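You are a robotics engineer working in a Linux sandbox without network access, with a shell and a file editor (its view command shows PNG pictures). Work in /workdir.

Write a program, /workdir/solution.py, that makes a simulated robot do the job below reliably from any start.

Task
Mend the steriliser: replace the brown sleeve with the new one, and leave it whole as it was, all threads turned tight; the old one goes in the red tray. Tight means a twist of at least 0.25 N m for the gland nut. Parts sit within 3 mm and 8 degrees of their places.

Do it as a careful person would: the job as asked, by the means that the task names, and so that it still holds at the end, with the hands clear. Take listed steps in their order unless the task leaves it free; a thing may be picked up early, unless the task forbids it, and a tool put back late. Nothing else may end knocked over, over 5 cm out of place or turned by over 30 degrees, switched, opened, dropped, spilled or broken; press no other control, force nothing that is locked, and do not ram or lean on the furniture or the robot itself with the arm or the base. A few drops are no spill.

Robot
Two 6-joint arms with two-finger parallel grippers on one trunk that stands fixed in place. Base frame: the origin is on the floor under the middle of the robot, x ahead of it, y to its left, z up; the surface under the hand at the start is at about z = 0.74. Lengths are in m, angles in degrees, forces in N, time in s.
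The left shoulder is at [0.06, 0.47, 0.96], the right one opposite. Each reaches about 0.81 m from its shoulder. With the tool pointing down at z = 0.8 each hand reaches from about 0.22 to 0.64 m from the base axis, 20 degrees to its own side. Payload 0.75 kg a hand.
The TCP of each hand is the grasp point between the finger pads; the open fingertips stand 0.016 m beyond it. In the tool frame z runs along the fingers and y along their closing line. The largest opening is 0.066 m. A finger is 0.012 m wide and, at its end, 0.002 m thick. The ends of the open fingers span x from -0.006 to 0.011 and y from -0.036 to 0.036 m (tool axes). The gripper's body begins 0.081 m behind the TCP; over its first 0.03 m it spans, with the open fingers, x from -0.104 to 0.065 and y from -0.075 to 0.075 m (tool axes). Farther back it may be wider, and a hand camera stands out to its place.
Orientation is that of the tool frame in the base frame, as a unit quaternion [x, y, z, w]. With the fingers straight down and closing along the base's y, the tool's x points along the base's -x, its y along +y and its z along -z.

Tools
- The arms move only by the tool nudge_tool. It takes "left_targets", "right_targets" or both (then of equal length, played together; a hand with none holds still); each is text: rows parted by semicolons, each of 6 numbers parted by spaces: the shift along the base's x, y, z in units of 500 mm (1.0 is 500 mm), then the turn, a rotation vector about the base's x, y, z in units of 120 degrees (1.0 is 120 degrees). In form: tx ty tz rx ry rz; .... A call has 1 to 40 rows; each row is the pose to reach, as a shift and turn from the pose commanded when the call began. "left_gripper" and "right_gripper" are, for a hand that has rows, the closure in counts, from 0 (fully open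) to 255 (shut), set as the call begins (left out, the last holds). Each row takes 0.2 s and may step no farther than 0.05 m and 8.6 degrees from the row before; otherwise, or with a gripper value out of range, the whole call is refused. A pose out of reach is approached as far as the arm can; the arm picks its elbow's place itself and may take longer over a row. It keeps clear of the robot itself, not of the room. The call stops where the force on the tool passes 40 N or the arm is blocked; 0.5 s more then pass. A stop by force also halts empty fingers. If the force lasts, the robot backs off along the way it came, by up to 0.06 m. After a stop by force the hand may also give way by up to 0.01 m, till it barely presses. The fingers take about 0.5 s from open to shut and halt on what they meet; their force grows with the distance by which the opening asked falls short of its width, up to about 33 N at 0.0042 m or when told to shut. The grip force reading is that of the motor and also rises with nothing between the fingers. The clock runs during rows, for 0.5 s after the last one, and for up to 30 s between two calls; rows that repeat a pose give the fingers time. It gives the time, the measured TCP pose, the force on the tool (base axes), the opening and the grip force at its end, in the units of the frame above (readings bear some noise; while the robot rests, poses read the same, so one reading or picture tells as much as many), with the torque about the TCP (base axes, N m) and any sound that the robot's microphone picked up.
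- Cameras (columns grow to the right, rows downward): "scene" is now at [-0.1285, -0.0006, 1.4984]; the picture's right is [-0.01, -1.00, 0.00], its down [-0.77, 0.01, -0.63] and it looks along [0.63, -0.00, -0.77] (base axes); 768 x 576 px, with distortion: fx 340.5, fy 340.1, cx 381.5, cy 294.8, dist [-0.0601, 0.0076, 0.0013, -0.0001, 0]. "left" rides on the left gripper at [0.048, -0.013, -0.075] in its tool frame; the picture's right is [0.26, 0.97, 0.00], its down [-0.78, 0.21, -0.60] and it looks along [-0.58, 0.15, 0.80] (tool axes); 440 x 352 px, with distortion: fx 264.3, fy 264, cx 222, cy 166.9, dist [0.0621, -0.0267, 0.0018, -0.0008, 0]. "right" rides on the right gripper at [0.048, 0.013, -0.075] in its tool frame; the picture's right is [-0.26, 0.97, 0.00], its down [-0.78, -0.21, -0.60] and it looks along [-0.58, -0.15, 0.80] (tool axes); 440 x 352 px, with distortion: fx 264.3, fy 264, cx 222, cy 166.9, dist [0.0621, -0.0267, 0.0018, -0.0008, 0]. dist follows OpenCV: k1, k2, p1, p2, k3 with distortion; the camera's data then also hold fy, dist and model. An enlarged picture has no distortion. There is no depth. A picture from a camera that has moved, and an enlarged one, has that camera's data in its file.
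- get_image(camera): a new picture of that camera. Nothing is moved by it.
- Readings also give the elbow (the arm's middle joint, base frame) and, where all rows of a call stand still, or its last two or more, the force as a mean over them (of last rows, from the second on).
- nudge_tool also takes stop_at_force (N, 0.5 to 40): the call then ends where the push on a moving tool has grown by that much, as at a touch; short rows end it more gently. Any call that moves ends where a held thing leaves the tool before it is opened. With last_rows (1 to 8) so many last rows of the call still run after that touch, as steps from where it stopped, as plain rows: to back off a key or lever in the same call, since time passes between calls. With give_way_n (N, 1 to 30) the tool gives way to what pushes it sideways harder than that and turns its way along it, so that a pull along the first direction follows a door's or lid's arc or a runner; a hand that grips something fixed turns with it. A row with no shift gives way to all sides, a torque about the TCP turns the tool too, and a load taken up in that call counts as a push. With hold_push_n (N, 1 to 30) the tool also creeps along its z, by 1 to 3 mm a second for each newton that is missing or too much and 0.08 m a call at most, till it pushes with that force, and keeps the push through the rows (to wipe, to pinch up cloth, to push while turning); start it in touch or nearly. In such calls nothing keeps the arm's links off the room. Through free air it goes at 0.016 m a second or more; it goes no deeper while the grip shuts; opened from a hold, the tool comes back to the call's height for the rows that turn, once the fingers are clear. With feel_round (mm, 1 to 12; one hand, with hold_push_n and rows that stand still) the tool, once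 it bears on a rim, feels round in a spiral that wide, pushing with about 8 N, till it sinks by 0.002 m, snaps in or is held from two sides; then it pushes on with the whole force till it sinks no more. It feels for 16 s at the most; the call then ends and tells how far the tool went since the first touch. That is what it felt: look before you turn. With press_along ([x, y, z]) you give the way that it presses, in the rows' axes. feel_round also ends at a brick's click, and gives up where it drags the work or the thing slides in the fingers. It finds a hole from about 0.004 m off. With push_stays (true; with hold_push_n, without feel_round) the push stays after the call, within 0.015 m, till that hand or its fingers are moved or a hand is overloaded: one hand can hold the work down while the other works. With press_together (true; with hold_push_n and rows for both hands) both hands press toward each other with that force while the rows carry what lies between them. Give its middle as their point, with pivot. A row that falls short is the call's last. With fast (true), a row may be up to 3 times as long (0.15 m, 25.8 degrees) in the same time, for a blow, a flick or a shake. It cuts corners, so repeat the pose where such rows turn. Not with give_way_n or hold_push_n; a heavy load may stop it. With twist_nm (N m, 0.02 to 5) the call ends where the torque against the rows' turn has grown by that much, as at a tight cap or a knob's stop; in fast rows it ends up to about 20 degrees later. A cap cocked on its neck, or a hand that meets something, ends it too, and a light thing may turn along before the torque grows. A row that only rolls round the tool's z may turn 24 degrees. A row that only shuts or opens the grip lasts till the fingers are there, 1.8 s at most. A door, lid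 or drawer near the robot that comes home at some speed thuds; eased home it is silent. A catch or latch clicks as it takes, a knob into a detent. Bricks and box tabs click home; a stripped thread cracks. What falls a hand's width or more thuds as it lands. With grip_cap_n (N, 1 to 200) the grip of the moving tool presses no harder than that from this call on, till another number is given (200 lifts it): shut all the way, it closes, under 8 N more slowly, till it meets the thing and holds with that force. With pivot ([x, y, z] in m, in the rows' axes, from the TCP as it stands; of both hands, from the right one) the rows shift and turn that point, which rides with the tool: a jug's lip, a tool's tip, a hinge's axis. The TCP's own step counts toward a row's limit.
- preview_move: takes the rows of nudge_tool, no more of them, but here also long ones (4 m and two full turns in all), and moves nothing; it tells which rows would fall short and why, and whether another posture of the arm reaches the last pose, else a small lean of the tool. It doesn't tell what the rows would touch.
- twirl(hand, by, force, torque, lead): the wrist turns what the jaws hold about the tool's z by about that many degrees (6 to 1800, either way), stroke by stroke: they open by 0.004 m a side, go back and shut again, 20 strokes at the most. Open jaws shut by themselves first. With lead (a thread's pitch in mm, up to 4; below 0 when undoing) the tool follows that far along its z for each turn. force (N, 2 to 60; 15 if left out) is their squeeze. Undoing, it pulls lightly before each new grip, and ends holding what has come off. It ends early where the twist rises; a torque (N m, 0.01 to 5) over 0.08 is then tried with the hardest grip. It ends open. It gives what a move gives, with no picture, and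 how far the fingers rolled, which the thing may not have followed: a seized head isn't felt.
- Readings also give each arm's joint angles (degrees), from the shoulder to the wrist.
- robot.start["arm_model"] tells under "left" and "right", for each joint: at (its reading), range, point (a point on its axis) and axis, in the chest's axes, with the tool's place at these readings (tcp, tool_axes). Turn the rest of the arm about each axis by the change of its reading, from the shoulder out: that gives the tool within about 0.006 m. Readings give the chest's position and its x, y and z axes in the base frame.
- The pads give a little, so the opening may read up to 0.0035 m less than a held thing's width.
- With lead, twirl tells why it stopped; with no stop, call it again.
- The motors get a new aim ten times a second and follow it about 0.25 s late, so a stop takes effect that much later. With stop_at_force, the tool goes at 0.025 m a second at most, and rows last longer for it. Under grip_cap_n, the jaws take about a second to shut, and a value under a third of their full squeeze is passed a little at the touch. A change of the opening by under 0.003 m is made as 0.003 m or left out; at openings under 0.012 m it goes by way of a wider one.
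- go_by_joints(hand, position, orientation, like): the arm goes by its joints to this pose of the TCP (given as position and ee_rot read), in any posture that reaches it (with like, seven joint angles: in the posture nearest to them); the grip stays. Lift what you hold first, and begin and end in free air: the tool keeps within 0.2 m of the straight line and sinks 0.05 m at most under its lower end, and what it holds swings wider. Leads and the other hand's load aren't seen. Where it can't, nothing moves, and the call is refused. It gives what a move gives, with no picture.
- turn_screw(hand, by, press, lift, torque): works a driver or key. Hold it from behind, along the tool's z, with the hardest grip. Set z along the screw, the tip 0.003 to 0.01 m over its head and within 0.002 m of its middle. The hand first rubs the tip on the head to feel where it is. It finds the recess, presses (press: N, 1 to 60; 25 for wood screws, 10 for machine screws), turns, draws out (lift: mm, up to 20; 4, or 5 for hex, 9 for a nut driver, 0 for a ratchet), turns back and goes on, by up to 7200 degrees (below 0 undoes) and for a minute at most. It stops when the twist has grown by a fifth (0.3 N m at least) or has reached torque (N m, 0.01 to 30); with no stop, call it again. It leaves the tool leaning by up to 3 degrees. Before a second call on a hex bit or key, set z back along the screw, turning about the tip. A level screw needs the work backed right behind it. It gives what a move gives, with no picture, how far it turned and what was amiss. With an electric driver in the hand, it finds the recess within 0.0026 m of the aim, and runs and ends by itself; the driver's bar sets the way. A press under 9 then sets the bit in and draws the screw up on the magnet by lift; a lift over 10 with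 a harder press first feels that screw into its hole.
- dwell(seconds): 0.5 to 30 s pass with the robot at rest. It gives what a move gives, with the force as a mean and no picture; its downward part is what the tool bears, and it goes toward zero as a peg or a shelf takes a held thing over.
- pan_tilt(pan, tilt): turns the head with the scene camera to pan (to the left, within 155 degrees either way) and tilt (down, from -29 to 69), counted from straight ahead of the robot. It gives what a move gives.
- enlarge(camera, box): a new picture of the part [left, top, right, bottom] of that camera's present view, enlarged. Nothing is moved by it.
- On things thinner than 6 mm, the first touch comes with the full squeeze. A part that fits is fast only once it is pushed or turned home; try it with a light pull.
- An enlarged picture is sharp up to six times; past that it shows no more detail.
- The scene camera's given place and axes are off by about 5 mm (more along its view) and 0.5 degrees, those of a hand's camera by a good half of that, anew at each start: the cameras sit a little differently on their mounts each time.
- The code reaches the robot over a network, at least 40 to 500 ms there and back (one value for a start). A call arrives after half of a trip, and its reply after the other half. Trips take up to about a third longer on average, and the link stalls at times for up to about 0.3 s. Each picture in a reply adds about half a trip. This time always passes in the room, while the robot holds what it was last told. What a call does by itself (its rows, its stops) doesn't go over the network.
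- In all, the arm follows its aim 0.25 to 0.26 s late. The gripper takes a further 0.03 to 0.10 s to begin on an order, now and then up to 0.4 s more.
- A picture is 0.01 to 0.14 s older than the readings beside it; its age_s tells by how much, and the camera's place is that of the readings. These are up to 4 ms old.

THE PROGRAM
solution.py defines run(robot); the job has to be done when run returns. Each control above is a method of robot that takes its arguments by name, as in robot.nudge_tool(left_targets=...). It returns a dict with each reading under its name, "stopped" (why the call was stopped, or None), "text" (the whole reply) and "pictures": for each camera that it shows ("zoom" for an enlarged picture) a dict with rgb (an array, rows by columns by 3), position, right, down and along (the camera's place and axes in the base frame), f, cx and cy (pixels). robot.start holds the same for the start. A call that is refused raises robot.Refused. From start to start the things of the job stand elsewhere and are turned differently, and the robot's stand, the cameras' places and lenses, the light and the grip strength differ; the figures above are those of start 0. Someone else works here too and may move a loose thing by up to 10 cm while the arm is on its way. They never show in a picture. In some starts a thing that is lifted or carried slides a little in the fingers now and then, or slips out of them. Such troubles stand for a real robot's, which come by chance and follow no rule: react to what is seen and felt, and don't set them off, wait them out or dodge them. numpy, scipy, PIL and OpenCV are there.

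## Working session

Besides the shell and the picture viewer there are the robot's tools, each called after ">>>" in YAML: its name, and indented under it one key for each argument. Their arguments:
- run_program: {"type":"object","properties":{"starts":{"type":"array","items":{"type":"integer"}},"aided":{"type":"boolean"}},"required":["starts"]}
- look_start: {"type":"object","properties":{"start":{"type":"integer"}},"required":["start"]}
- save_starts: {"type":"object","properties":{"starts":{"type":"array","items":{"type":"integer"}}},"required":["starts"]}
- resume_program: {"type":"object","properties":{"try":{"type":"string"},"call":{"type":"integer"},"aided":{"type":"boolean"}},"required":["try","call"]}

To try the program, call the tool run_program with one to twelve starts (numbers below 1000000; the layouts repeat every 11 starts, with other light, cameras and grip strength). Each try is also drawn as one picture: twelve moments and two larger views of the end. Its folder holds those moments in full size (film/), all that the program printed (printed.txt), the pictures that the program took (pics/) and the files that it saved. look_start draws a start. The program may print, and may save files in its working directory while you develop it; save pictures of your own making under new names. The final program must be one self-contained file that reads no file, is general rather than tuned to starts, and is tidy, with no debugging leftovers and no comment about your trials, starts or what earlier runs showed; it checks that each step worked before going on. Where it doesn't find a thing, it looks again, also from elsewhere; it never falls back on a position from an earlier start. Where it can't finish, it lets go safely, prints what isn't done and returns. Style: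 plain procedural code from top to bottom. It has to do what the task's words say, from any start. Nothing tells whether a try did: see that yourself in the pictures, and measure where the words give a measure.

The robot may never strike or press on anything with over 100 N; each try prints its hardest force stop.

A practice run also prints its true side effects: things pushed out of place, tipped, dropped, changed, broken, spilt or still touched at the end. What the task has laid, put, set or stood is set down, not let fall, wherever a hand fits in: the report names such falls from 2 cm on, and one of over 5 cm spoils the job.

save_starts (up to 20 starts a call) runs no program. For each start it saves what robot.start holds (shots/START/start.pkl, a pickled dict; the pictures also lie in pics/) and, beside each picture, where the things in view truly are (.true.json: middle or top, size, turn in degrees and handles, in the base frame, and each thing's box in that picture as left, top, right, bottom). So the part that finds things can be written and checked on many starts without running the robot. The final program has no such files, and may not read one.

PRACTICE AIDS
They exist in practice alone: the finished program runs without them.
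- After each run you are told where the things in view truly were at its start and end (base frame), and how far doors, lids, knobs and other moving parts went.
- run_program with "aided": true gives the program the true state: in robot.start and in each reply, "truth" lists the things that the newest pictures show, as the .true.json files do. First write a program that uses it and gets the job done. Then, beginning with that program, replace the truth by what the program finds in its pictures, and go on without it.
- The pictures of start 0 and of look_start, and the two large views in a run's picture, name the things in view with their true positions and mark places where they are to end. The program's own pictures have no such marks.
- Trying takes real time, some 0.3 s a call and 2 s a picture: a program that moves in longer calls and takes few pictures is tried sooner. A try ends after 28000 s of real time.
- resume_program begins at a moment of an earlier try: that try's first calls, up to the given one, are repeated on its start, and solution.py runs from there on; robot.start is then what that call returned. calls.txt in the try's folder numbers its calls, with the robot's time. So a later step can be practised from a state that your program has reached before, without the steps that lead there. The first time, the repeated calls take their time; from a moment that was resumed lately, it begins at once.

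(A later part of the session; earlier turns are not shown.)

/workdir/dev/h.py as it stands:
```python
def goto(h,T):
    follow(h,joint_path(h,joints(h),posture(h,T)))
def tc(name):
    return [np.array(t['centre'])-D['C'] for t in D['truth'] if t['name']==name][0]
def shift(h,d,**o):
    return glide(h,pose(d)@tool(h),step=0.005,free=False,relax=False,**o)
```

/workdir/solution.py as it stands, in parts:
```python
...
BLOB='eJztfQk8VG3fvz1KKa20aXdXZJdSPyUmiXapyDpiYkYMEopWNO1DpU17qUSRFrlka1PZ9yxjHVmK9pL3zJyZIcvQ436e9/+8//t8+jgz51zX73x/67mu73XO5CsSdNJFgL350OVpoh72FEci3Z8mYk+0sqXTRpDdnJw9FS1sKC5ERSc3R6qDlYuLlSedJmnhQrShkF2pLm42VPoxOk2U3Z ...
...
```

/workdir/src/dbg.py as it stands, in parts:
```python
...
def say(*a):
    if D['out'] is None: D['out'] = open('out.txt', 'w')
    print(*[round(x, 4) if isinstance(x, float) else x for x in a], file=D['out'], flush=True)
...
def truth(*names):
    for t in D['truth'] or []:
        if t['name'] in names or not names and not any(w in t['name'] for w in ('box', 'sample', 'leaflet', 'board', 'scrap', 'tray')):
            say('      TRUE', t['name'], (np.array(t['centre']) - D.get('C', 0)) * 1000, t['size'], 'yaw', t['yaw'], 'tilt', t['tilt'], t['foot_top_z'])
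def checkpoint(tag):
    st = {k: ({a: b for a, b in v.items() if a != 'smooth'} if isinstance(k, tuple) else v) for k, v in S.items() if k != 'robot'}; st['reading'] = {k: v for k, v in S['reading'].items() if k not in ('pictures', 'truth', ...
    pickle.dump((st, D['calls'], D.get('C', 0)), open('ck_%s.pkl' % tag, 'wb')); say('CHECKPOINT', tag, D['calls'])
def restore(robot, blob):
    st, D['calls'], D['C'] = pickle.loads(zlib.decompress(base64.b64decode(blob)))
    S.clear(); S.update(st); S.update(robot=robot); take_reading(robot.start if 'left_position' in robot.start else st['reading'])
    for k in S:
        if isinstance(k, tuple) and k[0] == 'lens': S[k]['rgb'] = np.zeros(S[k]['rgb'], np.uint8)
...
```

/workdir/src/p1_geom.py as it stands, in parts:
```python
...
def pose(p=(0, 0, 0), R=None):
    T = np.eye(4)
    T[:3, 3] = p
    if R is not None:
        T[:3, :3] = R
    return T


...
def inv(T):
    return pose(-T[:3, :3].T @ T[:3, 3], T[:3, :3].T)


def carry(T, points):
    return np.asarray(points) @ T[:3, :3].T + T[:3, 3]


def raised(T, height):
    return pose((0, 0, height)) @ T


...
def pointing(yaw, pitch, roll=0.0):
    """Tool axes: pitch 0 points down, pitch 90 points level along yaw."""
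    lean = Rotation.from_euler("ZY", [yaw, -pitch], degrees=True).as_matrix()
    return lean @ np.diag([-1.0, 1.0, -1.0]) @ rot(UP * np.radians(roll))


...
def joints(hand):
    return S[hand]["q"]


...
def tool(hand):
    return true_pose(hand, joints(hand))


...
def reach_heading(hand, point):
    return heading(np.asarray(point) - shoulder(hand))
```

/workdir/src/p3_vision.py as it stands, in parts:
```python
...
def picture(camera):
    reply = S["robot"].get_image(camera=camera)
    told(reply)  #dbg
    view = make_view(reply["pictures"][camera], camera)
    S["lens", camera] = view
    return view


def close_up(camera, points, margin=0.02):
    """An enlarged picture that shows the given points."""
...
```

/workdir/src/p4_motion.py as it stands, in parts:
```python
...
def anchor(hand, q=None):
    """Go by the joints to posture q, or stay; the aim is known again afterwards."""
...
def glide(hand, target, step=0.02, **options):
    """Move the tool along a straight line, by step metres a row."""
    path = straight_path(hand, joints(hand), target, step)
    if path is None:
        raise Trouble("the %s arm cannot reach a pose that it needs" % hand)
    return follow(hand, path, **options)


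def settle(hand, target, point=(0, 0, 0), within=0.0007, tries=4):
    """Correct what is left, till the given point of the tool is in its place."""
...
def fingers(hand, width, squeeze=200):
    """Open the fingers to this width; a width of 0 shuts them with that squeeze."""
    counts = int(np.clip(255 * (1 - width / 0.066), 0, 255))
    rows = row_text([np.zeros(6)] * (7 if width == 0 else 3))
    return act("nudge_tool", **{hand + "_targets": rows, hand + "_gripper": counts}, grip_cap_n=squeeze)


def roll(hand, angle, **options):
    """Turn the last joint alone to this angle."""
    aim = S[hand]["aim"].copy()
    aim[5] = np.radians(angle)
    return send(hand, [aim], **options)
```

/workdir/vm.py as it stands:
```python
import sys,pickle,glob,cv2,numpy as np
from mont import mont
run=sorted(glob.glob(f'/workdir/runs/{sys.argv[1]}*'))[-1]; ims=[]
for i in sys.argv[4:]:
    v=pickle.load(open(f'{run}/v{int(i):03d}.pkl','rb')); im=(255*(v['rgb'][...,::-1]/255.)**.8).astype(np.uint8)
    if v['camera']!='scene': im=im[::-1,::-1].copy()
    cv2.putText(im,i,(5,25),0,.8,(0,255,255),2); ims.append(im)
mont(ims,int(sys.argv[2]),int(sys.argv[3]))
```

```bash
cd /workdir && cat src/p5_survey.py src/dbg.py build.py dev/h.py dev/m11.py dev/lib.py last.sh pics.sh
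```

```text
# -------------------------------------------------- finding the work, calibration

def fixtures():
    return [(BOARD, np.eye(4)), (TRAY, S["tray"])] + ([(HEAD, np.eye(4))] if S["whole"] else [])


def rest_pose(hand):
    side = 1 if hand == "left" else -1
    return S["board"] @ pose((0.27, 0.44 * side, 1.10), pointing(0, 20))


def rest(hand):
    follow(hand, joint_path(hand, joints(hand), posture(hand, rest_pose(hand))))


def find_board():
    """Find the steriliser by its blue nut beside the red tray, and set the board frame."""
    for pan, down in ((0, 48), (25, 48), (-25, 48), (0, 62), (0, 34)):
        S["board"], S["head"] = pose((0, 0, -BOARD_HEIGHT)), np.eye(4)
        act("pan_tilt", pan=pan, tilt=down)
        view, found = picture("scene"), []
        for red, _ in blobs(view, "red")[:2]:
            tray = at_height(view, red, 0.012)
            for blue, _ in blobs(view, "blue")[:8]:
                nut = at_height(view, blue, 0.145)
                nut = (nut + 0.014 * unit((nut - view["pose"][:3, 3]) * (1, 1, 0))) * (1, 1, 0)
                if abs(norm((tray - nut)[:2]) - norm(TRAY_OFFSET)) > 0.11:
                    continue
                for yaw in (heading(tray - nut) - heading(TRAY_OFFSET), 0.0):
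                    guess = pose(nut, rot(UP * np.radians(yaw)))
                    S["tray"] = pose(carry(inv(guess), tray) * (1, 1, 0))
                    T, share = fit(fixtures(), [view], guess, near(guess, (0.01, 0.01, 0.002), (0.2, 0.2, 3)),
                                   (0.02, 0.012, 0.008, 0.005))
                    found.append((share, T, S["tray"]))
        if found and max(f[0] for f in found) > 0.4:
            _, T, S["tray"] = max(found, key=lambda f: f[0])
            level = pose(T[:3, 3], rot(UP * rotvec(T)))
            S["head"] = inv(view["pose"]) @ level @ inv(T) @ view["pose"]
            S["board"] = inv(level) @ S["board"]
            return
    raise Trouble("the steriliser was not found")


def aim_head():
    """Turn the head to the board and learn the scene camera's true pose."""
    middle = carry(inv(S["board"]), (0, 0, 0.12)) - S["lens", "scene"]["read"][:3, 3]
    act("pan_tilt", pan=heading(middle), tilt=float(np.degrees(np.arctan2(-middle[2], norm(middle[:2])))))
    picture("scene")
    views = [close_up("scene", [(-0.2, -0.26, 0), (-0.2, 0.26, 0), (0.12, 0, 0.19)]),
             close_up("scene", [(-0.1, 0.2, 0), (-0.06, -0.07, 0), (0, 0, 0.19)])]
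    for reaches in ((0.012, 0.008, 0.004, 0.002), (0.002, 0.001)):
        T, share = fit(fixtures(), views, np.eye(4), near(np.eye(4), 0.01, 0.7), reaches)
        for view in views + [S["lens", "scene"]]:
            view["pose"] = inv(T) @ view["pose"]
        S["head"] = inv(S["board"] @ views[0]["read"]) @ views[0]["pose"]
        find_tray(views[0])
    if share < 0.4:
        raise Trouble("the work board could not be measured")
    return views


def find_tray(view):
    for red, _ in blobs(view, "red")[:1]:
        middle = at_height(view, red, 0.012) * (1, 1, 0)
        guess = S["tray"] if norm(middle - S["tray"][:3, 3]) < 0.015 else pose(middle, S["tray"][:3, :3])
        T, share = fit([(TRAY, np.eye(4))], [view], guess, near(guess, (0.02, 0.02, 1e-4), (0.01, 0.01, 15)),
                       (0.015, 0.008, 0.004, 0.002), [(BOARD, np.eye(4))])
        if share > 0.4:
            S["tray"] = T
            return True
    return False


def search_turn(view, span):
    """Turn a hand camera's pose till the board's edges best meet the picture's."""
    points, _, normals, _ = visible_edges(dict(view, hands=[]), fixtures(), np.eye(4), [])
    every = max(len(points) // 300, 1)
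    local, normals = carry(inv(view["pose"]), points[::every]), normals[::every]
    maps = edge_maps(view, 1.8)
    fine = np.radians(np.arange(-span, span + 0.1, 0.6))
    best = (-np.inf, None)
    for roll in np.radians(np.arange(-span, span + 0.1, 1.5)):
        turns = Rotation.from_rotvec([(a, b, roll) for a in fine for b in fine]).as_matrix()
        scores = edge_scores(view, maps, to_pixels(view, local @ turns), normals[None]).sum(1)
        best = max(best, (scores.max(), turns[scores.argmax()]), key=lambda b: b[0])
    view["pose"] = view["pose"] @ pose(R=best[1])


def sight(hand, blockers=()):
    """Take a picture with a hand camera and learn from it where the hand truly is."""
    arm, view = S[hand], picture(hand)
    r = S["reading"]
    arm["eye"] = inv(pose(r[hand + "_position"], Rotation.from_quat(r[hand + "_ee_rot"]).as_matrix())) @ view["read"]
    known = len(arm["sightings"])
    if known < 3:
        search_turn(view, 9 if known == 0 else 4.5)
    eye = view["pose"][:3, 3]
    T, share = fit(fixtures(), [view], np.eye(4), lambda P: (carry(inv(P), eye) - eye) / 0.008,
                   (0.012, 0.008, 0.005, 0.003, 0.002) if known < 4 else (0.006, 0.003, 0.002), blockers)
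    say("sight", hand, share, gap(view["pose"], inv(T) @ view["pose"]) * ([1000] * 3 + [57.3] * 3))  #dbg
    if share > 0.45:
        view["pose"] = inv(T) @ view["pose"]
        arm["sightings"].append((view["joints"], view["read"], view["pose"]))
        calibrate(hand)
    return view


def calibrate(hand):
    """Fit the joints' zero errors and the camera's seat to all sightings."""
    arm = S[hand]
    mark = np.array([0, 0, 0.1])
    bare = [inv(chain(hand, q)[0]) @ read for q, read, _ in arm["sightings"]]

    def residuals(x):
        out = []
        for (q, _, seen), eye in zip(arm["sightings"], bare):
            told_pose = small(x[12:]) @ S["board"] @ chain(hand, q + x[:6])[0] @ eye @ small(x[6:12])
            error = told_pose @ inv(seen)
            out += [(carry(error, mark) - mark) / 0.0006, rotvec(error) / np.radians(0.15)]
        spread = np.r_[np.radians([3, 2, 2, 5, 3, 2]), [0.003] * 3, np.radians([0.3] * 3),
                       [0.008, 0.008, 0.008], np.radians([0.15, 0.15, 0.5])]
        return np.concatenate(out + [x / spread])

    result = least_squares(residuals, np.r_[arm["offsets"], arm["mount"], arm["stand"]], loss="soft_l1",
                           f_scale=2, x_scale=0.01)
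    arm["offsets"], arm["mount"], arm["stand"] = np.split(result.x, 3)
    say("cal", hand, np.degrees(arm["offsets"]), arm["mount"] * ([1000] * 3 + [57.3] * 3), arm["stand"] * ([1000] * 3 + [57.3] * 3), "rms", result.fun[:-18].std())  #dbg


def survey(hand):
    """Look at the board from several postures to calibrate the arm."""
    side = 1 if hand == "left" else -1
    yaw = reach_heading(hand, (0, 0, 0))
    for back, height, turn, pitch, roll in (
            (0.20, 0.31, 0, 5, 0), (0.13, 0.26, 0, 0, 0), (0.08, 0.27, 0, 0, 65), (0.08, 0.27, 0, 0, -65),
            (0.14, 0.25, 0, 30, 0), (0.18, 0.25, -35 * side, 25, 0), (0.18, 0.25, 35 * side, 25, 0)):
        way = rot(UP * np.radians(yaw + turn))[:, 0]
        for extra in np.arange(0, 0.2, 0.02):
            place = UP * height - back * way - extra * rot(UP * np.radians(yaw))[:, 0]
            q = posture(hand, pose(place, pointing(yaw + turn, pitch, roll)))
            if q is not None and q[2] > np.radians(30):
                follow(hand, joint_path(hand, joints(hand), q))
                say("arrived", np.degrees(joints(hand) - q))  #dbg
                sight(hand)
                break
    if len(S[hand]["sightings"]) < 4:
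        raise Trouble("the %s arm could not be calibrated" % hand)
    rest(hand)


def get_ready(robot):
    S.clear()
    S.update(robot=robot, reading=robot.start, whole=True, head=np.eye(4), board=pose((0, 0, -BOARD_HEIGHT)))
    read_arm_models(robot.start)
    for hand in HANDS:
        rest(hand)
        measure_friction(hand)
    find_board()
    views = aim_head()
    for hand in HANDS:
        survey(hand)
    return views


# ---- development hooks
import pickle, base64, zlib
np.set_printoptions(suppress=True, precision=2, linewidth=200)
D = dict(n=0, calls=0, views=[], out=None, truth=None, fits=0)
def say(*a):
    if D['out'] is None: D['out'] = open('out.txt', 'w')
    print(*[round(x, 4) if isinstance(x, float) else x for x in a], file=D['out'], flush=True)
def told(reply):
    D['calls'] += 1
    if reply.get('truth'): D['truth'] = reply['truth']
def acted(control, args, r):
    told(r)
    h = args.get('hand') or ('left' if 'left_targets' in args else 'right' if 'right_targets' in args else None)
    ex = [l[:330] for l in r['text'].split('\n') if l and not l.startswith(('left_', 'right_', 'chest', 'head pan', 'time:', 'left joints', 'right joints', 'truth'))]
    o = {k: v for k, v in args.items() if not k.endswith('_targets') and k not in ('hand', 'position', 'orientation', 'like')}
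    if h: say('  #%d t%.0f %s %s' % (D['calls'], r['time'], control[:6], h[0]), o or '', 'p', (tool(h)[:3, 3] * 1000).round(1), 'F', r[h + '_ft_force'], 'Tz', r[h + '_torque'][2], 'o', r[h + '_opening'], r[h + '_grip_force'], *ex)
    else: say('  #%d t%.0f %s' % (D['calls'], r['time'], control), o, *ex)
def keep(view):
    view['id'] = D['calls']; view['truth'] = D['truth']
    pickle.dump({k: v for k, v in view.items() if k != 'smooth'}, open('v%03d.pkl' % view['id'], 'wb'))
def overlay(things, view, T, blockers, k=2):
    im = cv2.resize(view['rgb'][..., ::-1], None, fx=k, fy=k, interpolation=cv2.INTER_CUBIC)
    for u in visible_edges(view, things, T, list(blockers))[1]:
        cv2.circle(im, tuple(np.round((u * k + (k - 1) / 2) * 8).astype(int)), 9, (0, 255, 0), -1, cv2.LINE_AA, 3)
    return im
def drawn(things, views, T, blockers, share):
    D['last'] = (things, views, T, blockers)
    if D.get('draw', True):
        for v in views:
            D['fits'] += 1
            cv2.imwrite('f%03d_%03d.jpg' % (v['id'], D['fits']), overlay(things, v, T, blockers), [1, 85])
def truth(*names):
    for t in D['truth'] or []:
        if t['name'] in names or not names and not any(w in t['name'] for w in ('box', 'sample', 'leaflet', 'board', 'scrap', 'tray')):
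            say('      TRUE', t['name'], (np.array(t['centre']) - D.get('C', 0)) * 1000, t['size'], 'yaw', t['yaw'], 'tilt', t['tilt'], t['foot_top_z'])
def checkpoint(tag):
    st = {k: ({a: b for a, b in v.items() if a != 'smooth'} if isinstance(k, tuple) else v) for k, v in S.items() if k != 'robot'}; st['reading'] = {k: v for k, v in S['reading'].items() if k not in ('pictures', 'truth', 'arm_model')}
    pickle.dump((st, D['calls'], D.get('C', 0)), open('ck_%s.pkl' % tag, 'wb')); say('CHECKPOINT', tag, D['calls'])
def restore(robot, blob):
    st, D['calls'], D['C'] = pickle.loads(zlib.decompress(base64.b64decode(blob)))
    S.clear(); S.update(st); S.update(robot=robot); take_reading(robot.start if 'left_position' in robot.start else st['reading'])
    for k in S:
        if isinstance(k, tuple) and k[0] == 'lens': S[k]['rgb'] = np.zeros(S[k]['rgb'], np.uint8)
def true_origin(robot):
    for t in robot.start.get('truth') or []:
        if t['name'] == 'lamp chamber': D['C'] = np.r_[t['centre'][:2], 0.75]
import sys,glob,pickle,zlib,base64,re
# build.py [main.py [checkpoint.pkl]] | build.py final
parts=''.join(open(f).read() for f in sorted(glob.glob('/workdir/src/p[0-9]*.py')))
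if sys.argv[1]=='final':
    out=''.join(l for l in parts.splitlines(True) if '#dbg' not in l)
else:
    out=parts+open('/workdir/src/dbg.py').read()
    if len(sys.argv)>2:
        st,calls,C=pickle.load(open(sys.argv[2],'rb'))
        for k in st:
            if isinstance(k,tuple) and k[0]=='lens' and hasattr(st[k]['rgb'],'shape'): st[k]['rgb']=st[k]['rgb'].shape
        out+='\nBLOB=%r\n'%base64.b64encode(zlib.compress(pickle.dumps((st,calls,C)))).decode(); print('resume at call',calls)
    out+='\n'+open(sys.argv[1]).read()
open('/workdir/solution.py','w').write(out); compile(out,'s','exec')
def goto(h,T):
    follow(h,joint_path(h,joints(h),posture(h,T)))
def tc(name):
    return [np.array(t['centre'])-D['C'] for t in D['truth'] if t['name']==name][0]
def shift(h,d,**o):
    return glide(h,pose(d)@tool(h),step=0.005,free=False,relax=False,**o)
def goto(h,T):
    follow(h,joint_path(h,joints(h),posture(h,T)))
def tc(name):
    return [np.array(t['centre'])-D['C'] for t in D['truth'] if t['name']==name][0]
def shift(h,d,**o):
    return glide(h,pose(d)@tool(h),step=0.005,free=False,relax=False,**o)
def run(robot):
    restore(robot,BLOB)
    h='left'; yaw=reach_heading(h,(0,0,0)); G=pose((0,0,-0.007))
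    T=pose((0,0,0.160),pointing(yaw,40))@G
    goto(h,raised(T,0.05)); fingers(h,0.045); glide(h,T,step=.01); settle(h,T,tries=3,within=.001)
    fingers(h,0); close_up('right',[(0,0,.13),(0,0,.2)]); truth('brown sleeve')
    for i in range(3): shift(h,(0,0,.006)); truth('brown sleeve')
    glide(h,raised(T,0.14),step=0.01); 
    close_up('right',[(0,0,.13),(0,0,.17)],.01); picture('right'); close_up('scene',[(0,0,.13),(0,0,.2)]); close_up('scene',[(0,0,.13),(0,0,.32)]); picture(h); truth('brown sleeve','lamp chamber')
    checkpoint('out')
    here=tool(h); c=tc('brown sleeve'); tip=carry(inv(here),c+(0,0,-.073))
    base=pose(tc('lamp chamber')*(1,1,0)-c*(1,1,0))@here
    base=raised(base,0.150-(c[2]-.073))
    for off in ((0,0),(.002,0),(-.002,0),(0,.002),(0,-.002),(.004,0),(0,.004)):
        P=pose(off+(0,))@base
        glide(h,P); settle(h,P,tip,tries=3,within=.001)
        say('OFF',off,'tip',carry(tool(h),tip)*1000); close_up('right',[(0,0,.13),(0,0,.17)],.01); close_up('scene',[(0,0,.13),(0,0,.2)]); truth('brown sleeve')
        glide(h,raised(P,-0.011),step=0.003,free=False,relax=False); say('tip',carry(tool(h),tip)*1000); close_up('right',[(0,0,.13),(0,0,.17)],.01); truth('brown sleeve')
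        glide(h,raised(P,0.012),step=0.005)
import glob,sys
exec(''.join(open(f).read() for f in sorted(glob.glob('/workdir/src/p[0-9]*.py')))+open('/workdir/src/dbg.py').read())
sys.path.insert(0,'/workdir')
from mont import mont
D['out']=sys.stdout; D['draw']=False
def keep(view): view['id']=0
def rdir(run): return sorted(glob.glob(f'/workdir/runs/{run}*'))[-1]
def lv(run,i):
    v=pickle.load(open(f'{rdir(run)}/v{i:03d}.pkl','rb')); v['smooth']=cv2.GaussianBlur(16*np.sqrt(v['rgb'].astype(np.float32)+4),(0,0),0.9); return v
def lck(run,tag):
    st,c,D['C']=pickle.load(open(f'{rdir(run)}/ck_{tag}.pkl','rb')); S.clear(); S.update(st)
def lstart(s):
    st=pickle.load(open(f'/workdir/shots/{s}/start.pkl','rb')); S.clear(); S.update(reading=st,whole=True,head=np.eye(4),board=pose((0,0,-BOARD_HEIGHT))); read_arm_models(st); return st
r=$(ls -d /workdir/runs/* | tail -1); [ -n "$2" ] && r=$(ls -d /workdir/runs/$2* | tail -1); date; echo $r; cat $r/out.txt | cut -c1-${1:-230}; tail -12 $r/printed.txt
r=$(ls -d /workdir/runs/* | tail -1); cd /workdir; python3 vm.py $(basename $r) ${1:-3} ${2:-500} $(ls $r/v*.pkl | sed 's/.*v\([0-9]*\).pkl/\1/')
```

View /workdir/start0/pics/000_scene.png

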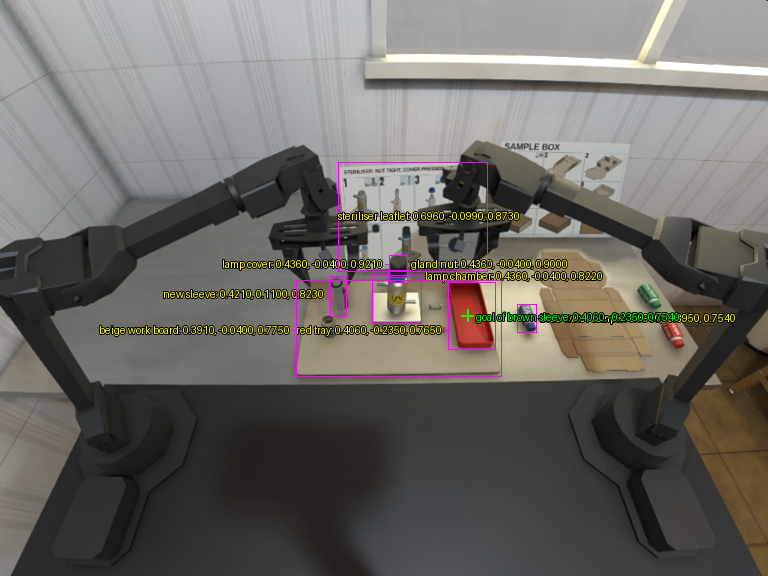

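```bash
cd /workdir && sh last.sh 250 018 | head -50; cat dev/m10.py; ls runs/018_start2 | head -30
```

```text
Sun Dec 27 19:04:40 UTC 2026
/workdir/runs/018_start2
  #178 t377 nudge_ l  p [ -5.2   1.2 211.2] F [2.2, -1.9, 0.9] Tz 0.02 o 0.0659 0.1
  #179 t379 nudge_ l {'left_gripper': 81, 'grip_cap_n': 200} p [ -6.3   0.1 210.7] F [1.9, -0.5, -0.7] Tz -0.01 o 0.045 0.1
  #180 t382 nudge_ l  p [ -0.6   4.6 166. ] F [1.9, -0.6, 0.9] Tz -0.01 o 0.045 0.0
settle left [-2.91 -1.78 -0.66] [ 0.22  0.12 -0.38] [ 0.01 -1.25 -0.18  0.31 -0.39 -0.4 ] 1.0985
  #181 t384 nudge_ l  p [ -3.8   1.9 167.7] F [2.5, -2.6, -0.7] Tz -0.01 o 0.045 0.0
settle left [ 0.29  0.99 -2.38] [ 0.39  0.33 -0.01] [-0.05 -1.11 -0.24  0.31 -0.22 -0.49] 0.9849
  #182 t386 nudge_ l  p [ -2.7   3.3 165.3] F [-0.8, 0.2, 0.2] Tz 0.05 o 0.045 0.1
settle left [-0.76 -0.4   0.07] [-0.19  0.09  0.21] [ 0.01 -1.14 -0.19  0.22 -0.27 -0.21] 0.9563
  #183 t388 nudge_ l {'left_gripper': 255, 'grip_cap_n': 200} p [ -3.3   1.1 167.4] F [-1.5, -0.8, 1.0] Tz -0.02 o 0.0215 26.9
      TRUE brown sleeve [ 2.  0. 92.] [0.031, 0.031, 0.146] yaw -87.0 tilt 0 [0.769, 0.915]
  #185 t391 nudge_ l  p [ -3.6   1.7 171.8] F [0.4, 0.0, -3.9] Tz -0.02 o 0.0215 26.9
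      TRUE brown sleeve [ 1.  0. 97.] [0.031, 0.031, 0.146] yaw -87.0 tilt 0 [0.774, 0.92]
  #186 t393 nudge_ l  p [ -4.2   2.  176.1] F [-0.9, 0.1, -3.3] Tz 0.07 o 0.0215 27.1
      TRUE brown sleeve [  0.   1. 101.] [0.031, 0.031, 0.146] yaw -87.0 tilt 0 [0.778, 0.924]
  #187 t395 nudge_ l  p [ -4.7   2.2 181.2] F [1.0, -0.9, -4.4] Tz -0.01 o 0.0215 27.4
      TRUE brown sleeve [  0.   1. 106.] [0.031, 0.031, 0.146] yaw -87.0 tilt 0 [0.783, 0.929]
  #188 t399 nudge_ l  p [ -4.3   4.6 306.5] F [0.7, 0.7, -1.9] Tz -0.04 o 0.0215 27.4
      TRUE brown sleeve [  1.   3. 232.] [0.031, 0.031, 0.146] yaw -86.0 tilt 1 [0.909, 1.055]
      TRUE lamp chamber [ 1.  0. 72.] [0.13, 0.1, 0.145] yaw -89.0 tilt 0 [0.75, 0.895]
CHECKPOINT out 193
  #194 t404 nudge_ l  p [ -5.8   0.4 295.9] F [-0.3, 0.7, -0.8] Tz -0.02 o 0.0215 26.7
settle left [2.1  1.11 1.63] [-0.04 -0.22  0.25] [ 0.02 -0.86 -0.45  0.07 -0.39 -0.1 ] 0.9324
  #195 t406 nudge_ l  p [ -3.7   1.8 297.8] F [-1.5, 0.0, -1.4] Tz 0.0 o 0.0215 27.5
settle left [-1.1   0.1  -0.35] [ 0.13  0.21 -0.1 ] [ 0.04 -0.83 -0.5   0.13 -0.24 -0.16] 0.9324
  #196 t408 nudge_ l  p [ -4.    0.7 296.1] F [-0.8, 0.7, -0.6] Tz 0.01 o 0.0215 27.2
settle left [-0.16  0.66  1.4 ] [-0.09 -0.05  0.24] [ 0.03 -0.95 -0.48  0.04 -0.2   0.01] 0.9324
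OFF (0, 0) tip [  1.16  -0.66 148.6 ]
      TRUE brown sleeve [  1.  -1. 221.] [0.031, 0.031, 0.146] yaw -86.0 tilt 1 [0.898, 1.044]
  #199 t412 nudge_ l  p [ -3.1   1.8 285.9] F [1.0, -0.3, 2.3] Tz 0.0 o 0.0215 26.9
tip [  1.72   0.32 138.4 ]
      TRUE brown sleeve [  1.   0. 210.] [0.031, 0.031, 0.146] yaw -86.0 tilt 1 [0.887, 1.033]
  #201 t415 nudge_ l  p [ -4.6  -0.6 308.4] F [1.2, -1.4, -1.5] Tz 0.02 o 0.0215 26.7
  #202 t417 nudge_ l  p [ -0.5   4.1 296.2] F [1.9, -1.6, 1.1] Tz -0.01 o 0.0215 26.8
settle left [-1.23 -3.37  1.34] [-0.32 -0.2  -0.36] [ 0.11 -1.15 -0.38 -0.01 -0.3   0.02] 0.9737
  #203 t419 nudge_ l  p [ -3.2   0.7 297.6] F [3.5, -2.1, 0.7] Tz 0.01 o 0.0215 27.4
settle left [ 0.38  1.13 -0.15] [0.1  0.22 0.01] [ 0.   -1.09 -0.49  0.14 -0.13 -0.16] 0.9214
  #204 t421 nudge_ l  p [ -1.7   1.7 297.7] F [-1.9, 2.0, -1.8] Tz -0.02 o 0.0215 26.9
settle left [-0.18  0.01 -0.21] [ 0.06 -0.14  0.03] [ 0.07 -1.12 -0.41 -0.03 -0.21 -0.01] 0.8898
OFF (0.002, 0) tip [  3.18  -0.01 150.21]
      TRUE brown sleeve [  3.   0. 223.] [0.031, 0.031, 0.146] yaw -86.0 tilt 1 [0.9, 1.046]
  #207 t425 nudge_ l  p [ -3.3   0.7 287.4] F [0.3, -1.0, 1.7] Tz 0.0 o 0.0215 27.2
tip [  2.31  -0.96 139.94]
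      TRUE brown sleeve [  1.  -1. 212.] [0.031, 0.031, 0.146] yaw -86.0 tilt 1 [0.888, 1.035]
  #209 t428 nudge_ l  p [ -2.1   2.5 310.3] F [-1.6, 1.2, -3.6] Tz 0.02 o 0.0215 27.4
  #210 t430 nudge_ l  p [ -7.1   0.2 299.7] F [2.8, -1.6, 1.7] Tz 0.0 o 0.0215 27.9
settle left [ 0.66  1.08 -2.18] [-0.11  0.06  0.12] [-0.02 -1.02 -0.29  0.16 -0.36 -0.03] 0.812
  #211 t432 nudge_ l  p [ -6.    1.4 298.2] F [0.6, -1.3, 1.0] Tz 0.01 o 0.0215 26.9
settle left [-0.46  0.59 -0.73] [0.16 0.08 0.06] [ 0.01 -1.   -0.27  0.06 -0.31  0.07] 0.812
def goto(h,T):
    follow(h,joint_path(h,joints(h),posture(h,T)))
def tc(name):
    return [np.array(t['centre'])-D['C'] for t in D['truth'] if t['name']==name][0]
def shift(h,d,**o):
    return glide(h,pose(d)@tool(h),step=0.005,free=False,relax=False,**o)
def run(robot):
    restore(robot,BLOB)
    for h in HANDS: S[h].update(slack=np.radians([0.13, 1.0, 0.35, 0.05, 0.08, 0.1]), sag=np.radians([0,-1,-.5,0,-.2,0]))
    h='left'; yaw=reach_heading(h,(0,0,0))
    anchor(h); T=pose((0,0,0.153),pointing(yaw,0)); settle(h,T)
    for i in range(4):
        roll(h,-160); fingers(h,0); roll(h,160)
        close_up('right',[(0,0,.13),(0,0,.19)]); truth('gland nut','lamp chamber')
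        if i>=2:
            here=tool(h); shift(h,(0,0,.008))
            if tool(h)[2,3]-here[2,3]>0.005: break
            glide(h,here,free=False)
        fingers(h,0.06)
    checkpoint('off')
    T=tool(h); glide(h,raised(T,0.04),step=0.005); close_up('right',[(0,0,.13),(0,0,.22)]); picture(h); truth('gland nut','lamp chamber','brown sleeve')
    dz=tool(h)[2,3]-(tc('gland nut')[2]-0.013)
    P=pose((-0.13,-0.02,dz),pointing(reach_heading(h,(-0.13,-0.02,0)),0))
    goto(h,raised(P,0.2)); glide(h,raised(P,0.02),step=.03); glide(h,raised(P,-0.002),step=0.004,free=False)
    fingers(h,0.066); glide(h,raised(P,0.06)); picture(h); truth('gland nut'); glide(h,raised(P,0.22),step=.04)
    goto(h,pose((-.07,.06,.22),pointing(yaw,10))); close_up(h,[(0,0,.13),(0,0,.17)],0.01)
    close_up('right',[(0,0,.13),(0,0,.17)],0.01); close_up('scene',[(0,0,.1),(0,0,.2)]); truth()
    checkpoint('bare')
calls.txt
ck_out.pkl
film
film.png
out.txt
pics
printed.txt
solution.py
v184.pkl
v189.pkl
v190.pkl
v191.pkl
v192.pkl
v193.pkl
v197.pkl
v198.pkl
v200.pkl
v205.pkl
v206.pkl
v208.pkl
v212.pkl
v213.pkl
v215.pkl
v221.pkl
v222.pkl
v224.pkl
v227.pkl
v228.pkl
v230.pkl
v235.pkl
```

```bash
cd /workdir && cat dev/h.py > dev/m12.py && cat >> dev/m12.py <<'EOF'
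def run(robot):
    restore(robot,BLOB)
    h='left'; yaw=reach_heading(h,(0,0,0))
    anchor(h); close_up('right',[(0,0,.13),(0,0,.17)],.01)
    here=tool(h); c=tc('brown sleeve'); tip=carry(inv(here),c+(0,0,-.073))
    base=pose(tc('lamp chamber')*(1,1,0)-c*(1,1,0))@here
    P=raised(base,0.150-(c[2]-.073))
    glide(h,P); settle(h,P,tip,tries=2,within=.001)
    glide(h,raised(P,-0.02),step=0.003,free=False,relax=False)
    for z in (-.06,-.10,-.122,-.128,-.134):
        glide(h,raised(P,z),step=0.006,free=False,relax=False); say('tip',carry(tool(h),tip)*1000)
        close_up('right',[(0,0,.13),(0,0,.17)],.01); truth('brown sleeve','lamp chamber')
    fingers(h,0.045); glide(h,raised(tool(h),0.06)); close_up('right',[(0,0,.13),(0,0,.17)],.01); truth('brown sleeve','lamp chamber')
    checkpoint('seated')
    fingers(h,0.066)
    n=np.array([-.126,-.022,0]); ny=reach_heading(h,n)
    N=pose(n+(0,0,.0175),pointing(ny,0))
    goto(h,raised(N,0.22)); glide(h,raised(N,0.06),step=.03); picture(h); truth('gland nut')
    N[:2,3]=tc('gland nut')[:2]
    glide(h,N,step=.01); settle(h,N,tries=2,within=.001); fingers(h,0)
    glide(h,raised(N,0.2),step=.03)
    T=pose((0,0,0.175),pointing(yaw,0)); goto(h,raised(T,.03)); glide(h,T); close_up('right',[(0,0,.13),(0,0,.2)],.01); truth('gland nut')
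    nut=carry(inv(tool(h)),tc('gland nut')); say('nut in tool',nut*1000)
    checkpoint('nutover')
EOF
python3 build.py dev/m12.py runs/018_start2/ck_out.pkl
```

```text
resume at call 193
```

>>> resume_program:
  try: "018_start2"
  call: 193
  aided: true

```text
start 2: the program ran to its end; ended at 458 s after 29 calls; force stops 0; side effects: uv nut is still touched; picture: runs/019_start2/film.png
truly, at the start (base frame, m): new sleeve middle [0.538, 0.267, 0.823], turned 131.0 degrees; gland nut middle [0.436, 0.16, 0.9], turned -90.0 degrees; lamp cover middle [0.436, 0.16, 0.921], turned -90.0 degrees; scrap top [0.406, -0.035, 0.754], turned -90.0 degrees; lamp chamber middle [0.436, 0.16, 0.822], turned -90.0 degrees; red tray middle [0.406, -0.035, 0.765], turned -90.0 degrees; beige work board middle [0.391, 0.16, 0.775], turned -90.0 degrees; blue water sample middle [0.396, -0.195, 0.754], turned -178.0 degrees; steriliser leaflet middle [0.706, 0.232, 0.873], turned -88.0 degrees; brown sample box left front ear middle [0.309, -0.282, 0.741], turned to -0.0 degrees (shut 90.0, open 0.0); brown sample box left side middle [0.399, -0.282, 0.741], turned to 0.0 degrees (shut 90.0, open 0.0); brown sample box left back ear middle [0.487, -0.282, 0.741], turned to 0.0 degrees (shut 90.0, open 0.0)
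truly, at the end (base frame, m): new sleeve middle [0.538, 0.267, 0.823], turned 131.0 degrees; lamp tube middle [0.361, 0.335, 0.824], turned -74.0 degrees; gland nut middle [0.437, 0.162, 0.917], turned -53.0 degrees; lamp cover middle [0.309, 0.22, 0.766], turned -96.0 degrees; brown sleeve middle [0.438, 0.159, 0.842], turned -86.0 degrees; scrap top [0.406, -0.035, 0.754], turned -90.0 degrees; lamp chamber middle [0.437, 0.16, 0.822], turned -89.0 degrees; beige work board middle [0.391, 0.16, 0.775], turned -90.0 degrees; red tray middle [0.406, -0.035, 0.765], turned -90.0 degrees; blue water sample middle [0.396, -0.195, 0.754], turned -178.0 degrees; steriliser leaflet middle [0.706, 0.232, 0.873], turned -88.0 degrees; brown sample box left side middle [0.399, -0.282, 0.741], turned to 0.0 degrees (shut 90.0, open 0.0); brown sample box left back ear middle [0.487, -0.282, 0.741], turned to 0.0 degrees (shut 90.0, open 0.0); brown sample box left front ear middle [0.309, -0.282, 0.741], turned to -0.0 degrees (shut 90.0, open 0.0); brown sample box left lid wing middle [0.573, -0.292, 0.741], turned to 0.0 degrees (shut 90.0, open 0.0); brown sample box middle [0.399, -0.385, 0.741], turned -90.0 degrees
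truly, parts that move: brown sample box left front ear turns from 90 (shut) to 0 (open) degrees: -0 at the start, -0 to -0 on the way, -0 at the end; brown sample box left side turns from 90 (shut) to 0 (open) degrees: 0 at the start, 0 to 0 on the way, 0 at the end; brown sample box left back ear turns from 90 (shut) to 0 (open) degrees: 0 at the start, 0 to 0 on the way, 0 at the end; brown sample box left lid wing turns from 90 (shut) to 0 (open) degrees: 0 at the start, 0 to 0 on the way, 0 at the end
```

```bash
cd /workdir && sh last.sh 200; sh pics.sh 3 440
```

```text
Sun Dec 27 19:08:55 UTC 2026
/workdir/runs/019_start2
  #194 t404 go_by_ l  p [ -3.4   3.7 308.3] F [1.6, -0.3, -0.2] Tz -0.01 o 0.0215 27.2
  #196 t406 nudge_ l  p [ -5.8   0.4 295.7] F [1.1, -0.3, 0.2] Tz 0.05 o 0.0215 26.8
settle left [1.93 1.34 2.61] [ 0.03 -0.21  0.41] [ 0.06 -0.88 -0.53 -0.08 -0.26  0.1 ] 0.9155
  #197 t408 nudge_ l  p [ -4.3   1.1 298.5] F [-0.9, 1.2, -1.5] Tz -0.01 o 0.0215 27.0
settle left [ 0.01  0.7  -0.2 ] [ 0.05 -0.03 -0.1 ] [ 0.02 -0.92 -0.47 -0.02 -0.28 -0.03] 0.9434
  #198 t411 nudge_ l  p [ -3.4   1.1 277.1] F [0.6, -0.9, 1.6] Tz 0.0 o 0.0215 26.5
  #199 t414 nudge_ l  p [ -3.2   1.5 237. ] F [0.0, 0.1, 1.5] Tz 0.02 o 0.0215 27.0
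tip [ 1.93 -0.01 88.68]
      TRUE brown sleeve [  2.   0. 161.] [0.031, 0.031, 0.146] yaw -86.0 tilt 0 [0.838, 0.984]
      TRUE lamp chamber [ 1.  0. 72.] [0.13, 0.1, 0.145] yaw -89.0 tilt 0 [0.75, 0.895]
  #201 t417 nudge_ l  p [ -4.    0.9 197.1] F [0.6, -0.2, 2.0] Tz 0.0 o 0.0215 26.9
tip [ 1.71 -0.14 48.79]
      TRUE brown sleeve [  1.   0. 121.] [0.031, 0.031, 0.146] yaw -86.0 tilt 1 [0.798, 0.945]
      TRUE lamp chamber [ 1.  0. 72.] [0.13, 0.1, 0.145] yaw -89.0 tilt 0 [0.75, 0.895]
  #203 t420 nudge_ l  p [ -4.    1.3 175.6] F [0.8, -1.7, 2.3] Tz 0.0 o 0.0215 26.7
tip [ 1.6   0.22 27.25]
      TRUE brown sleeve [  1.   0. 100.] [0.031, 0.031, 0.146] yaw -86.0 tilt 0 [0.777, 0.923]
      TRUE lamp chamber [ 1.  0. 72.] [0.13, 0.1, 0.145] yaw -89.0 tilt 0 [0.75, 0.895]
  #205 t423 nudge_ l  p [ -3.1   1.7 169.5] F [-0.1, -1.0, 2.4] Tz -0.03 o 0.0215 26.5
tip [ 2.05  0.01 21.16]
      TRUE brown sleeve [ 2.  0. 94.] [0.031, 0.031, 0.146] yaw -86.0 tilt 0 [0.771, 0.917]
      TRUE lamp chamber [ 1.  0. 72.] [0.13, 0.1, 0.145] yaw -89.0 tilt 0 [0.75, 0.895]
  #207 t425 nudge_ l  p [ -3.2   1.  167.4] F [-4.3, 3.2, 10.7] Tz 0.02 o 0.0215 27.5
tip [ 2.71 -1.36 19.14]
      TRUE brown sleeve [ 2. -1. 92.] [0.031, 0.031, 0.146] yaw -86.0 tilt 0 [0.769, 0.915]
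      TRUE lamp chamber [ 1.  0. 72.] [0.13, 0.1, 0.145] yaw -89.0 tilt 0 [0.75, 0.895]
  #209 t429 nudge_ l {'left_gripper': 81, 'grip_cap_n': 200} p [ -3.3   1.3 167.3] F [1.1, -0.4, -0.3] Tz 0.05 o 0.0454 0.1
  #210 t431 nudge_ l  p [ -3.8   1.4 227.1] F [-0.6, 1.1, -1.9] Tz 0.01 o 0.0454 0.0
      TRUE brown sleeve [ 2. -1. 92.] [0.031, 0.031, 0.146] yaw -86.0 tilt 0 [0.769, 0.915]
      TRUE lamp chamber [ 1.  0. 72.] [0.13, 0.1, 0.145] yaw -89.0 tilt 0 [0.75, 0.895]
CHECKPOINT seated 211
  #212 t434 nudge_ l {'left_gripper': 0, 'grip_cap_n': 200} p [ -3.8   0.5 228.6] F [-1.7, 1.7, -1.7] Tz 0.0 o 0.0659 0.1
  #213 t438 nudge_ l  p [-125.6  -22.9  237.5] F [-1.4, 1.4, -1.5] Tz 0.0 o 0.0659 0.1
  #214 t441 nudge_ l  p [-127.4  -23.3   76.9] F [0.9, -1.1, 0.9] Tz 0.02 o 0.0659 0.1
      TRUE gland nut [-126.  -21.   13.] [0.046, 0.046, 0.026] yaw -66.0 tilt 0 [0.75, 0.776]
  #216 t444 nudge_ l  p [-124.1  -20.2   17.3] F [1.2, -1.9, 0.9] Tz 0.0 o 0.0659 0.1
settle left [-1.88 -0.81  0.2 ] [-0.05 -0.06 -0.22] [-0.09 -1.1  -0.37  0.08 -0.04  0.04] 0.8917
  #217 t446 nudge_ l  p [-126.1  -21.2   17.5] F [1.6, -1.9, 0.2] Tz -0.02 o 0.0659 0.1
settle left [0.07 0.2  0.01] [-0.14 -0.02 -0.22] [-0.11 -1.14 -0.3   0.13 -0.13 -0.13] 0.922
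  #218 t449 nudge_ l {'left_gripper': 255, 'grip_cap_n': 200} p [-126.3  -20.9   17.4] F [2.0, -2.0, 0.1] Tz 0.02 o 0.0443 27.4
  #219 t452 nudge_ l  p [-125.1  -20.8  215.8] F [-1.3, 1.5, -3.0] Tz 0.0 o 0.0443 27.2
  #220 t455 nudge_ l  p [ -0.4  -0.  208.8] F [-2.1, 1.6, -0.2] Tz 0.03 o 0.0443 26.7
  #221 t457 nudge_ l  p [ -0.5   0.3 171.9] F [2.8, -1.6, 2.2] Tz 0.01 o 0.0443 26.9
      TRUE gland nut [  1.   2. 168.] [0.046, 0.046, 0.026] yaw -53.0 tilt 0 [0.904, 0.931]
nut in tool [-0.1   2.26  3.87]
CHECKPOINT nutover 222
```

View /workdir/pics/m.png

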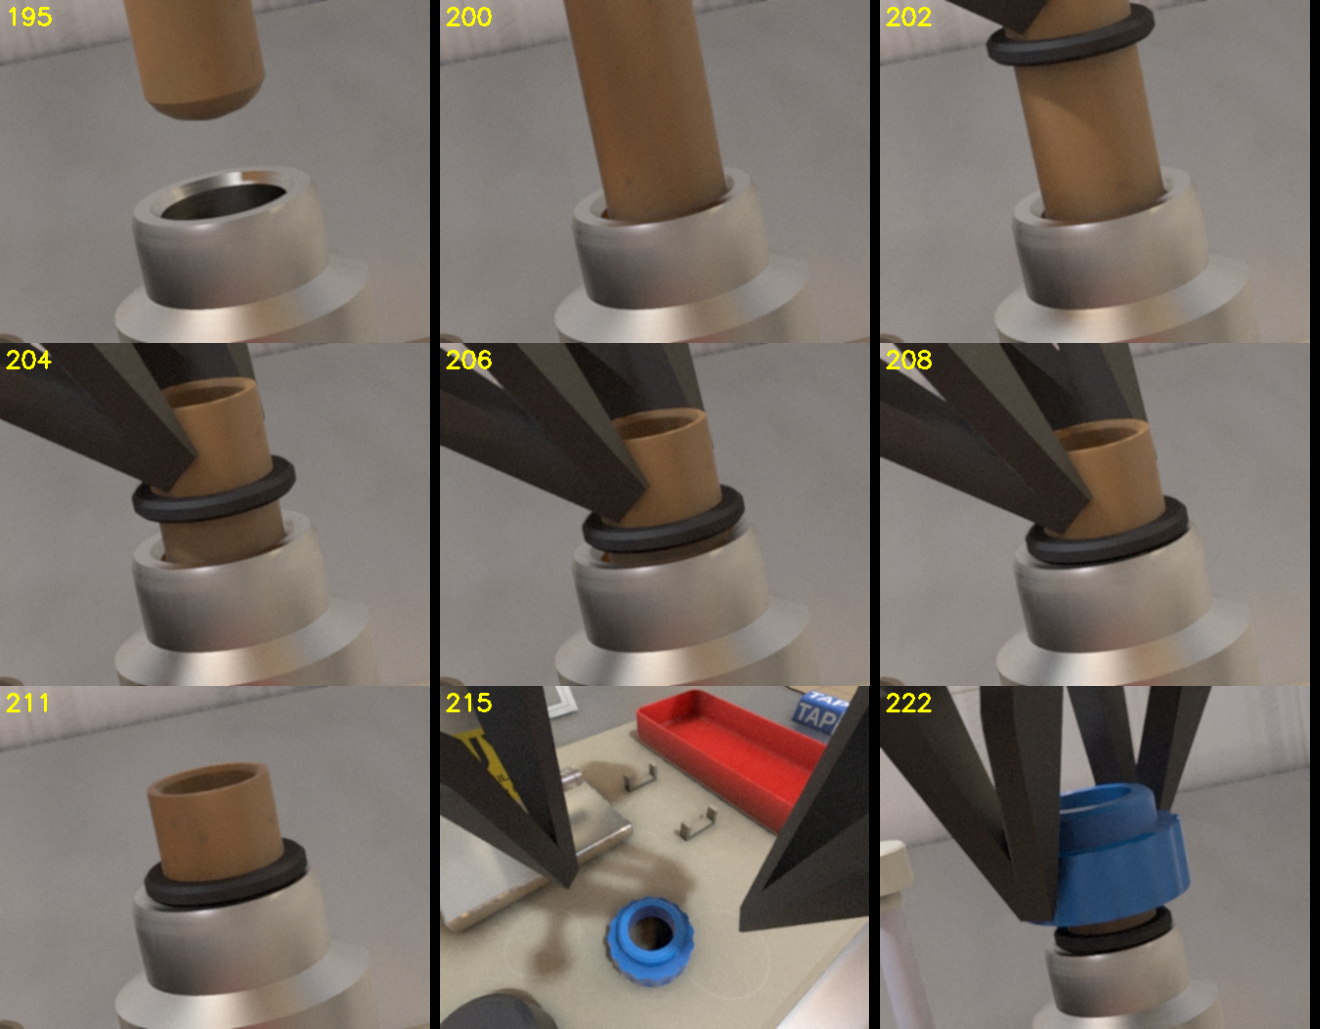

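```bash
cd /workdir && cat dev/h.py > dev/m13.py && cat >> dev/m13.py <<'EOF'
def run(robot):
    restore(robot,BLOB)
    h='left'; yaw=reach_heading(h,(0,0,0))
    T=pose((0.001,0,0.175),pointing(yaw,0))
    def look():
        close_up('right',[(0,0,.13),(0,0,.18)],.01); truth('gland nut','lamp chamber')
    for z in (.165,.161,.158):
        T[2,3]=z; glide(h,T,step=.003,free=False,relax=False); look()
    roll(h,160); look()
    for i in range(6):
        r=roll(h,-160,twist_nm=0.3); say(np.degrees(joints(h)),r['left_torque']); look()
        if r['stopped']: break
        fingers(h,0.06); roll(h,160); 
        if i<2: shift(h,(0,0,-.0015))
        checkpoint('s%d'%i)
        fingers(h,0)
EOF
python3 build.py dev/m13.py runs/019_start2/ck_nutover.pkl
```

```text
resume at call 222
```

>>> resume_program:
  try: "019_start2"
  call: 222
  aided: true

```text
start 2: the program ran to its end; ended at 577 s after 64 calls; force stops 0; side effects: uv chamber was pushed out of place; picture: runs/020_start2/film.png
truly, at the start (base frame, m): new sleeve middle [0.538, 0.267, 0.823], turned 131.0 degrees; gland nut middle [0.436, 0.16, 0.9], turned -90.0 degrees; lamp cover middle [0.436, 0.16, 0.921], turned -90.0 degrees; scrap top [0.406, -0.035, 0.754], turned -90.0 degrees; lamp chamber middle [0.436, 0.16, 0.822], turned -90.0 degrees; red tray middle [0.406, -0.035, 0.765], turned -90.0 degrees; beige work board middle [0.391, 0.16, 0.775], turned -90.0 degrees; blue water sample middle [0.396, -0.195, 0.754], turned -178.0 degrees; steriliser leaflet middle [0.706, 0.232, 0.873], turned -88.0 degrees; brown sample box left front ear middle [0.309, -0.282, 0.741], turned to -0.0 degrees (shut 90.0, open 0.0); brown sample box left side middle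 [0.399, -0.282, 0.741], turned to 0.0 degrees (shut 90.0, open 0.0); brown sample box left back ear middle [0.487, -0.282, 0.741], turned to 0.0 degrees (shut 90.0, open 0.0)
truly, at the end (base frame, m): new sleeve middle [0.538, 0.267, 0.823], turned 131.0 degrees; lamp tube middle [0.361, 0.335, 0.824], turned -74.0 degrees; gland nut middle [0.445, 0.223, 0.904], turned -49.0 degrees; lamp cover middle [0.309, 0.22, 0.766], turned -96.0 degrees; brown sleeve middle [0.446, 0.223, 0.842], turned -74.0 degrees; scrap top [0.406, -0.035, 0.754], turned -90.0 degrees; lamp chamber middle [0.445, 0.223, 0.822], turned -75.0 degrees; beige work board middle [0.391, 0.16, 0.775], turned -90.0 degrees; red tray middle [0.406, -0.035, 0.765], turned -90.0 degrees; blue water sample middle [0.396, -0.195, 0.754], turned -178.0 degrees; steriliser leaflet middle [0.706, 0.232, 0.873], turned -88.0 degrees; brown sample box left side middle [0.399, -0.282, 0.741], turned to 0.0 degrees (shut 90.0, open 0.0); brown sample box left back ear middle [0.487, -0.282, 0.741], turned to 0.0 degrees (shut 90.0, open 0.0); brown sample box left front ear middle [0.309, -0.282, 0.741], turned to -0.0 degrees (shut 90.0, open 0.0); brown sample box left lid wing middle [0.573, -0.292, 0.741], turned to 0.0 degrees (shut 90.0, open 0.0); brown sample box middle [0.399, -0.385, 0.741], turned -90.0 degrees
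truly, parts that move: brown sample box left front ear turns from 90 (shut) to 0 (open) degrees: -0 at the start, -0 to -0 on the way, -0 at the end; brown sample box left side turns from 90 (shut) to 0 (open) degrees: 0 at the start, 0 to 0 on the way, 0 at the end; brown sample box left back ear turns from 90 (shut) to 0 (open) degrees: 0 at the start, 0 to 0 on the way, 0 at the end; brown sample box left lid wing turns from 90 (shut) to 0 (open) degrees: 0 at the start, 0 to 0 on the way, 0 at the end
```

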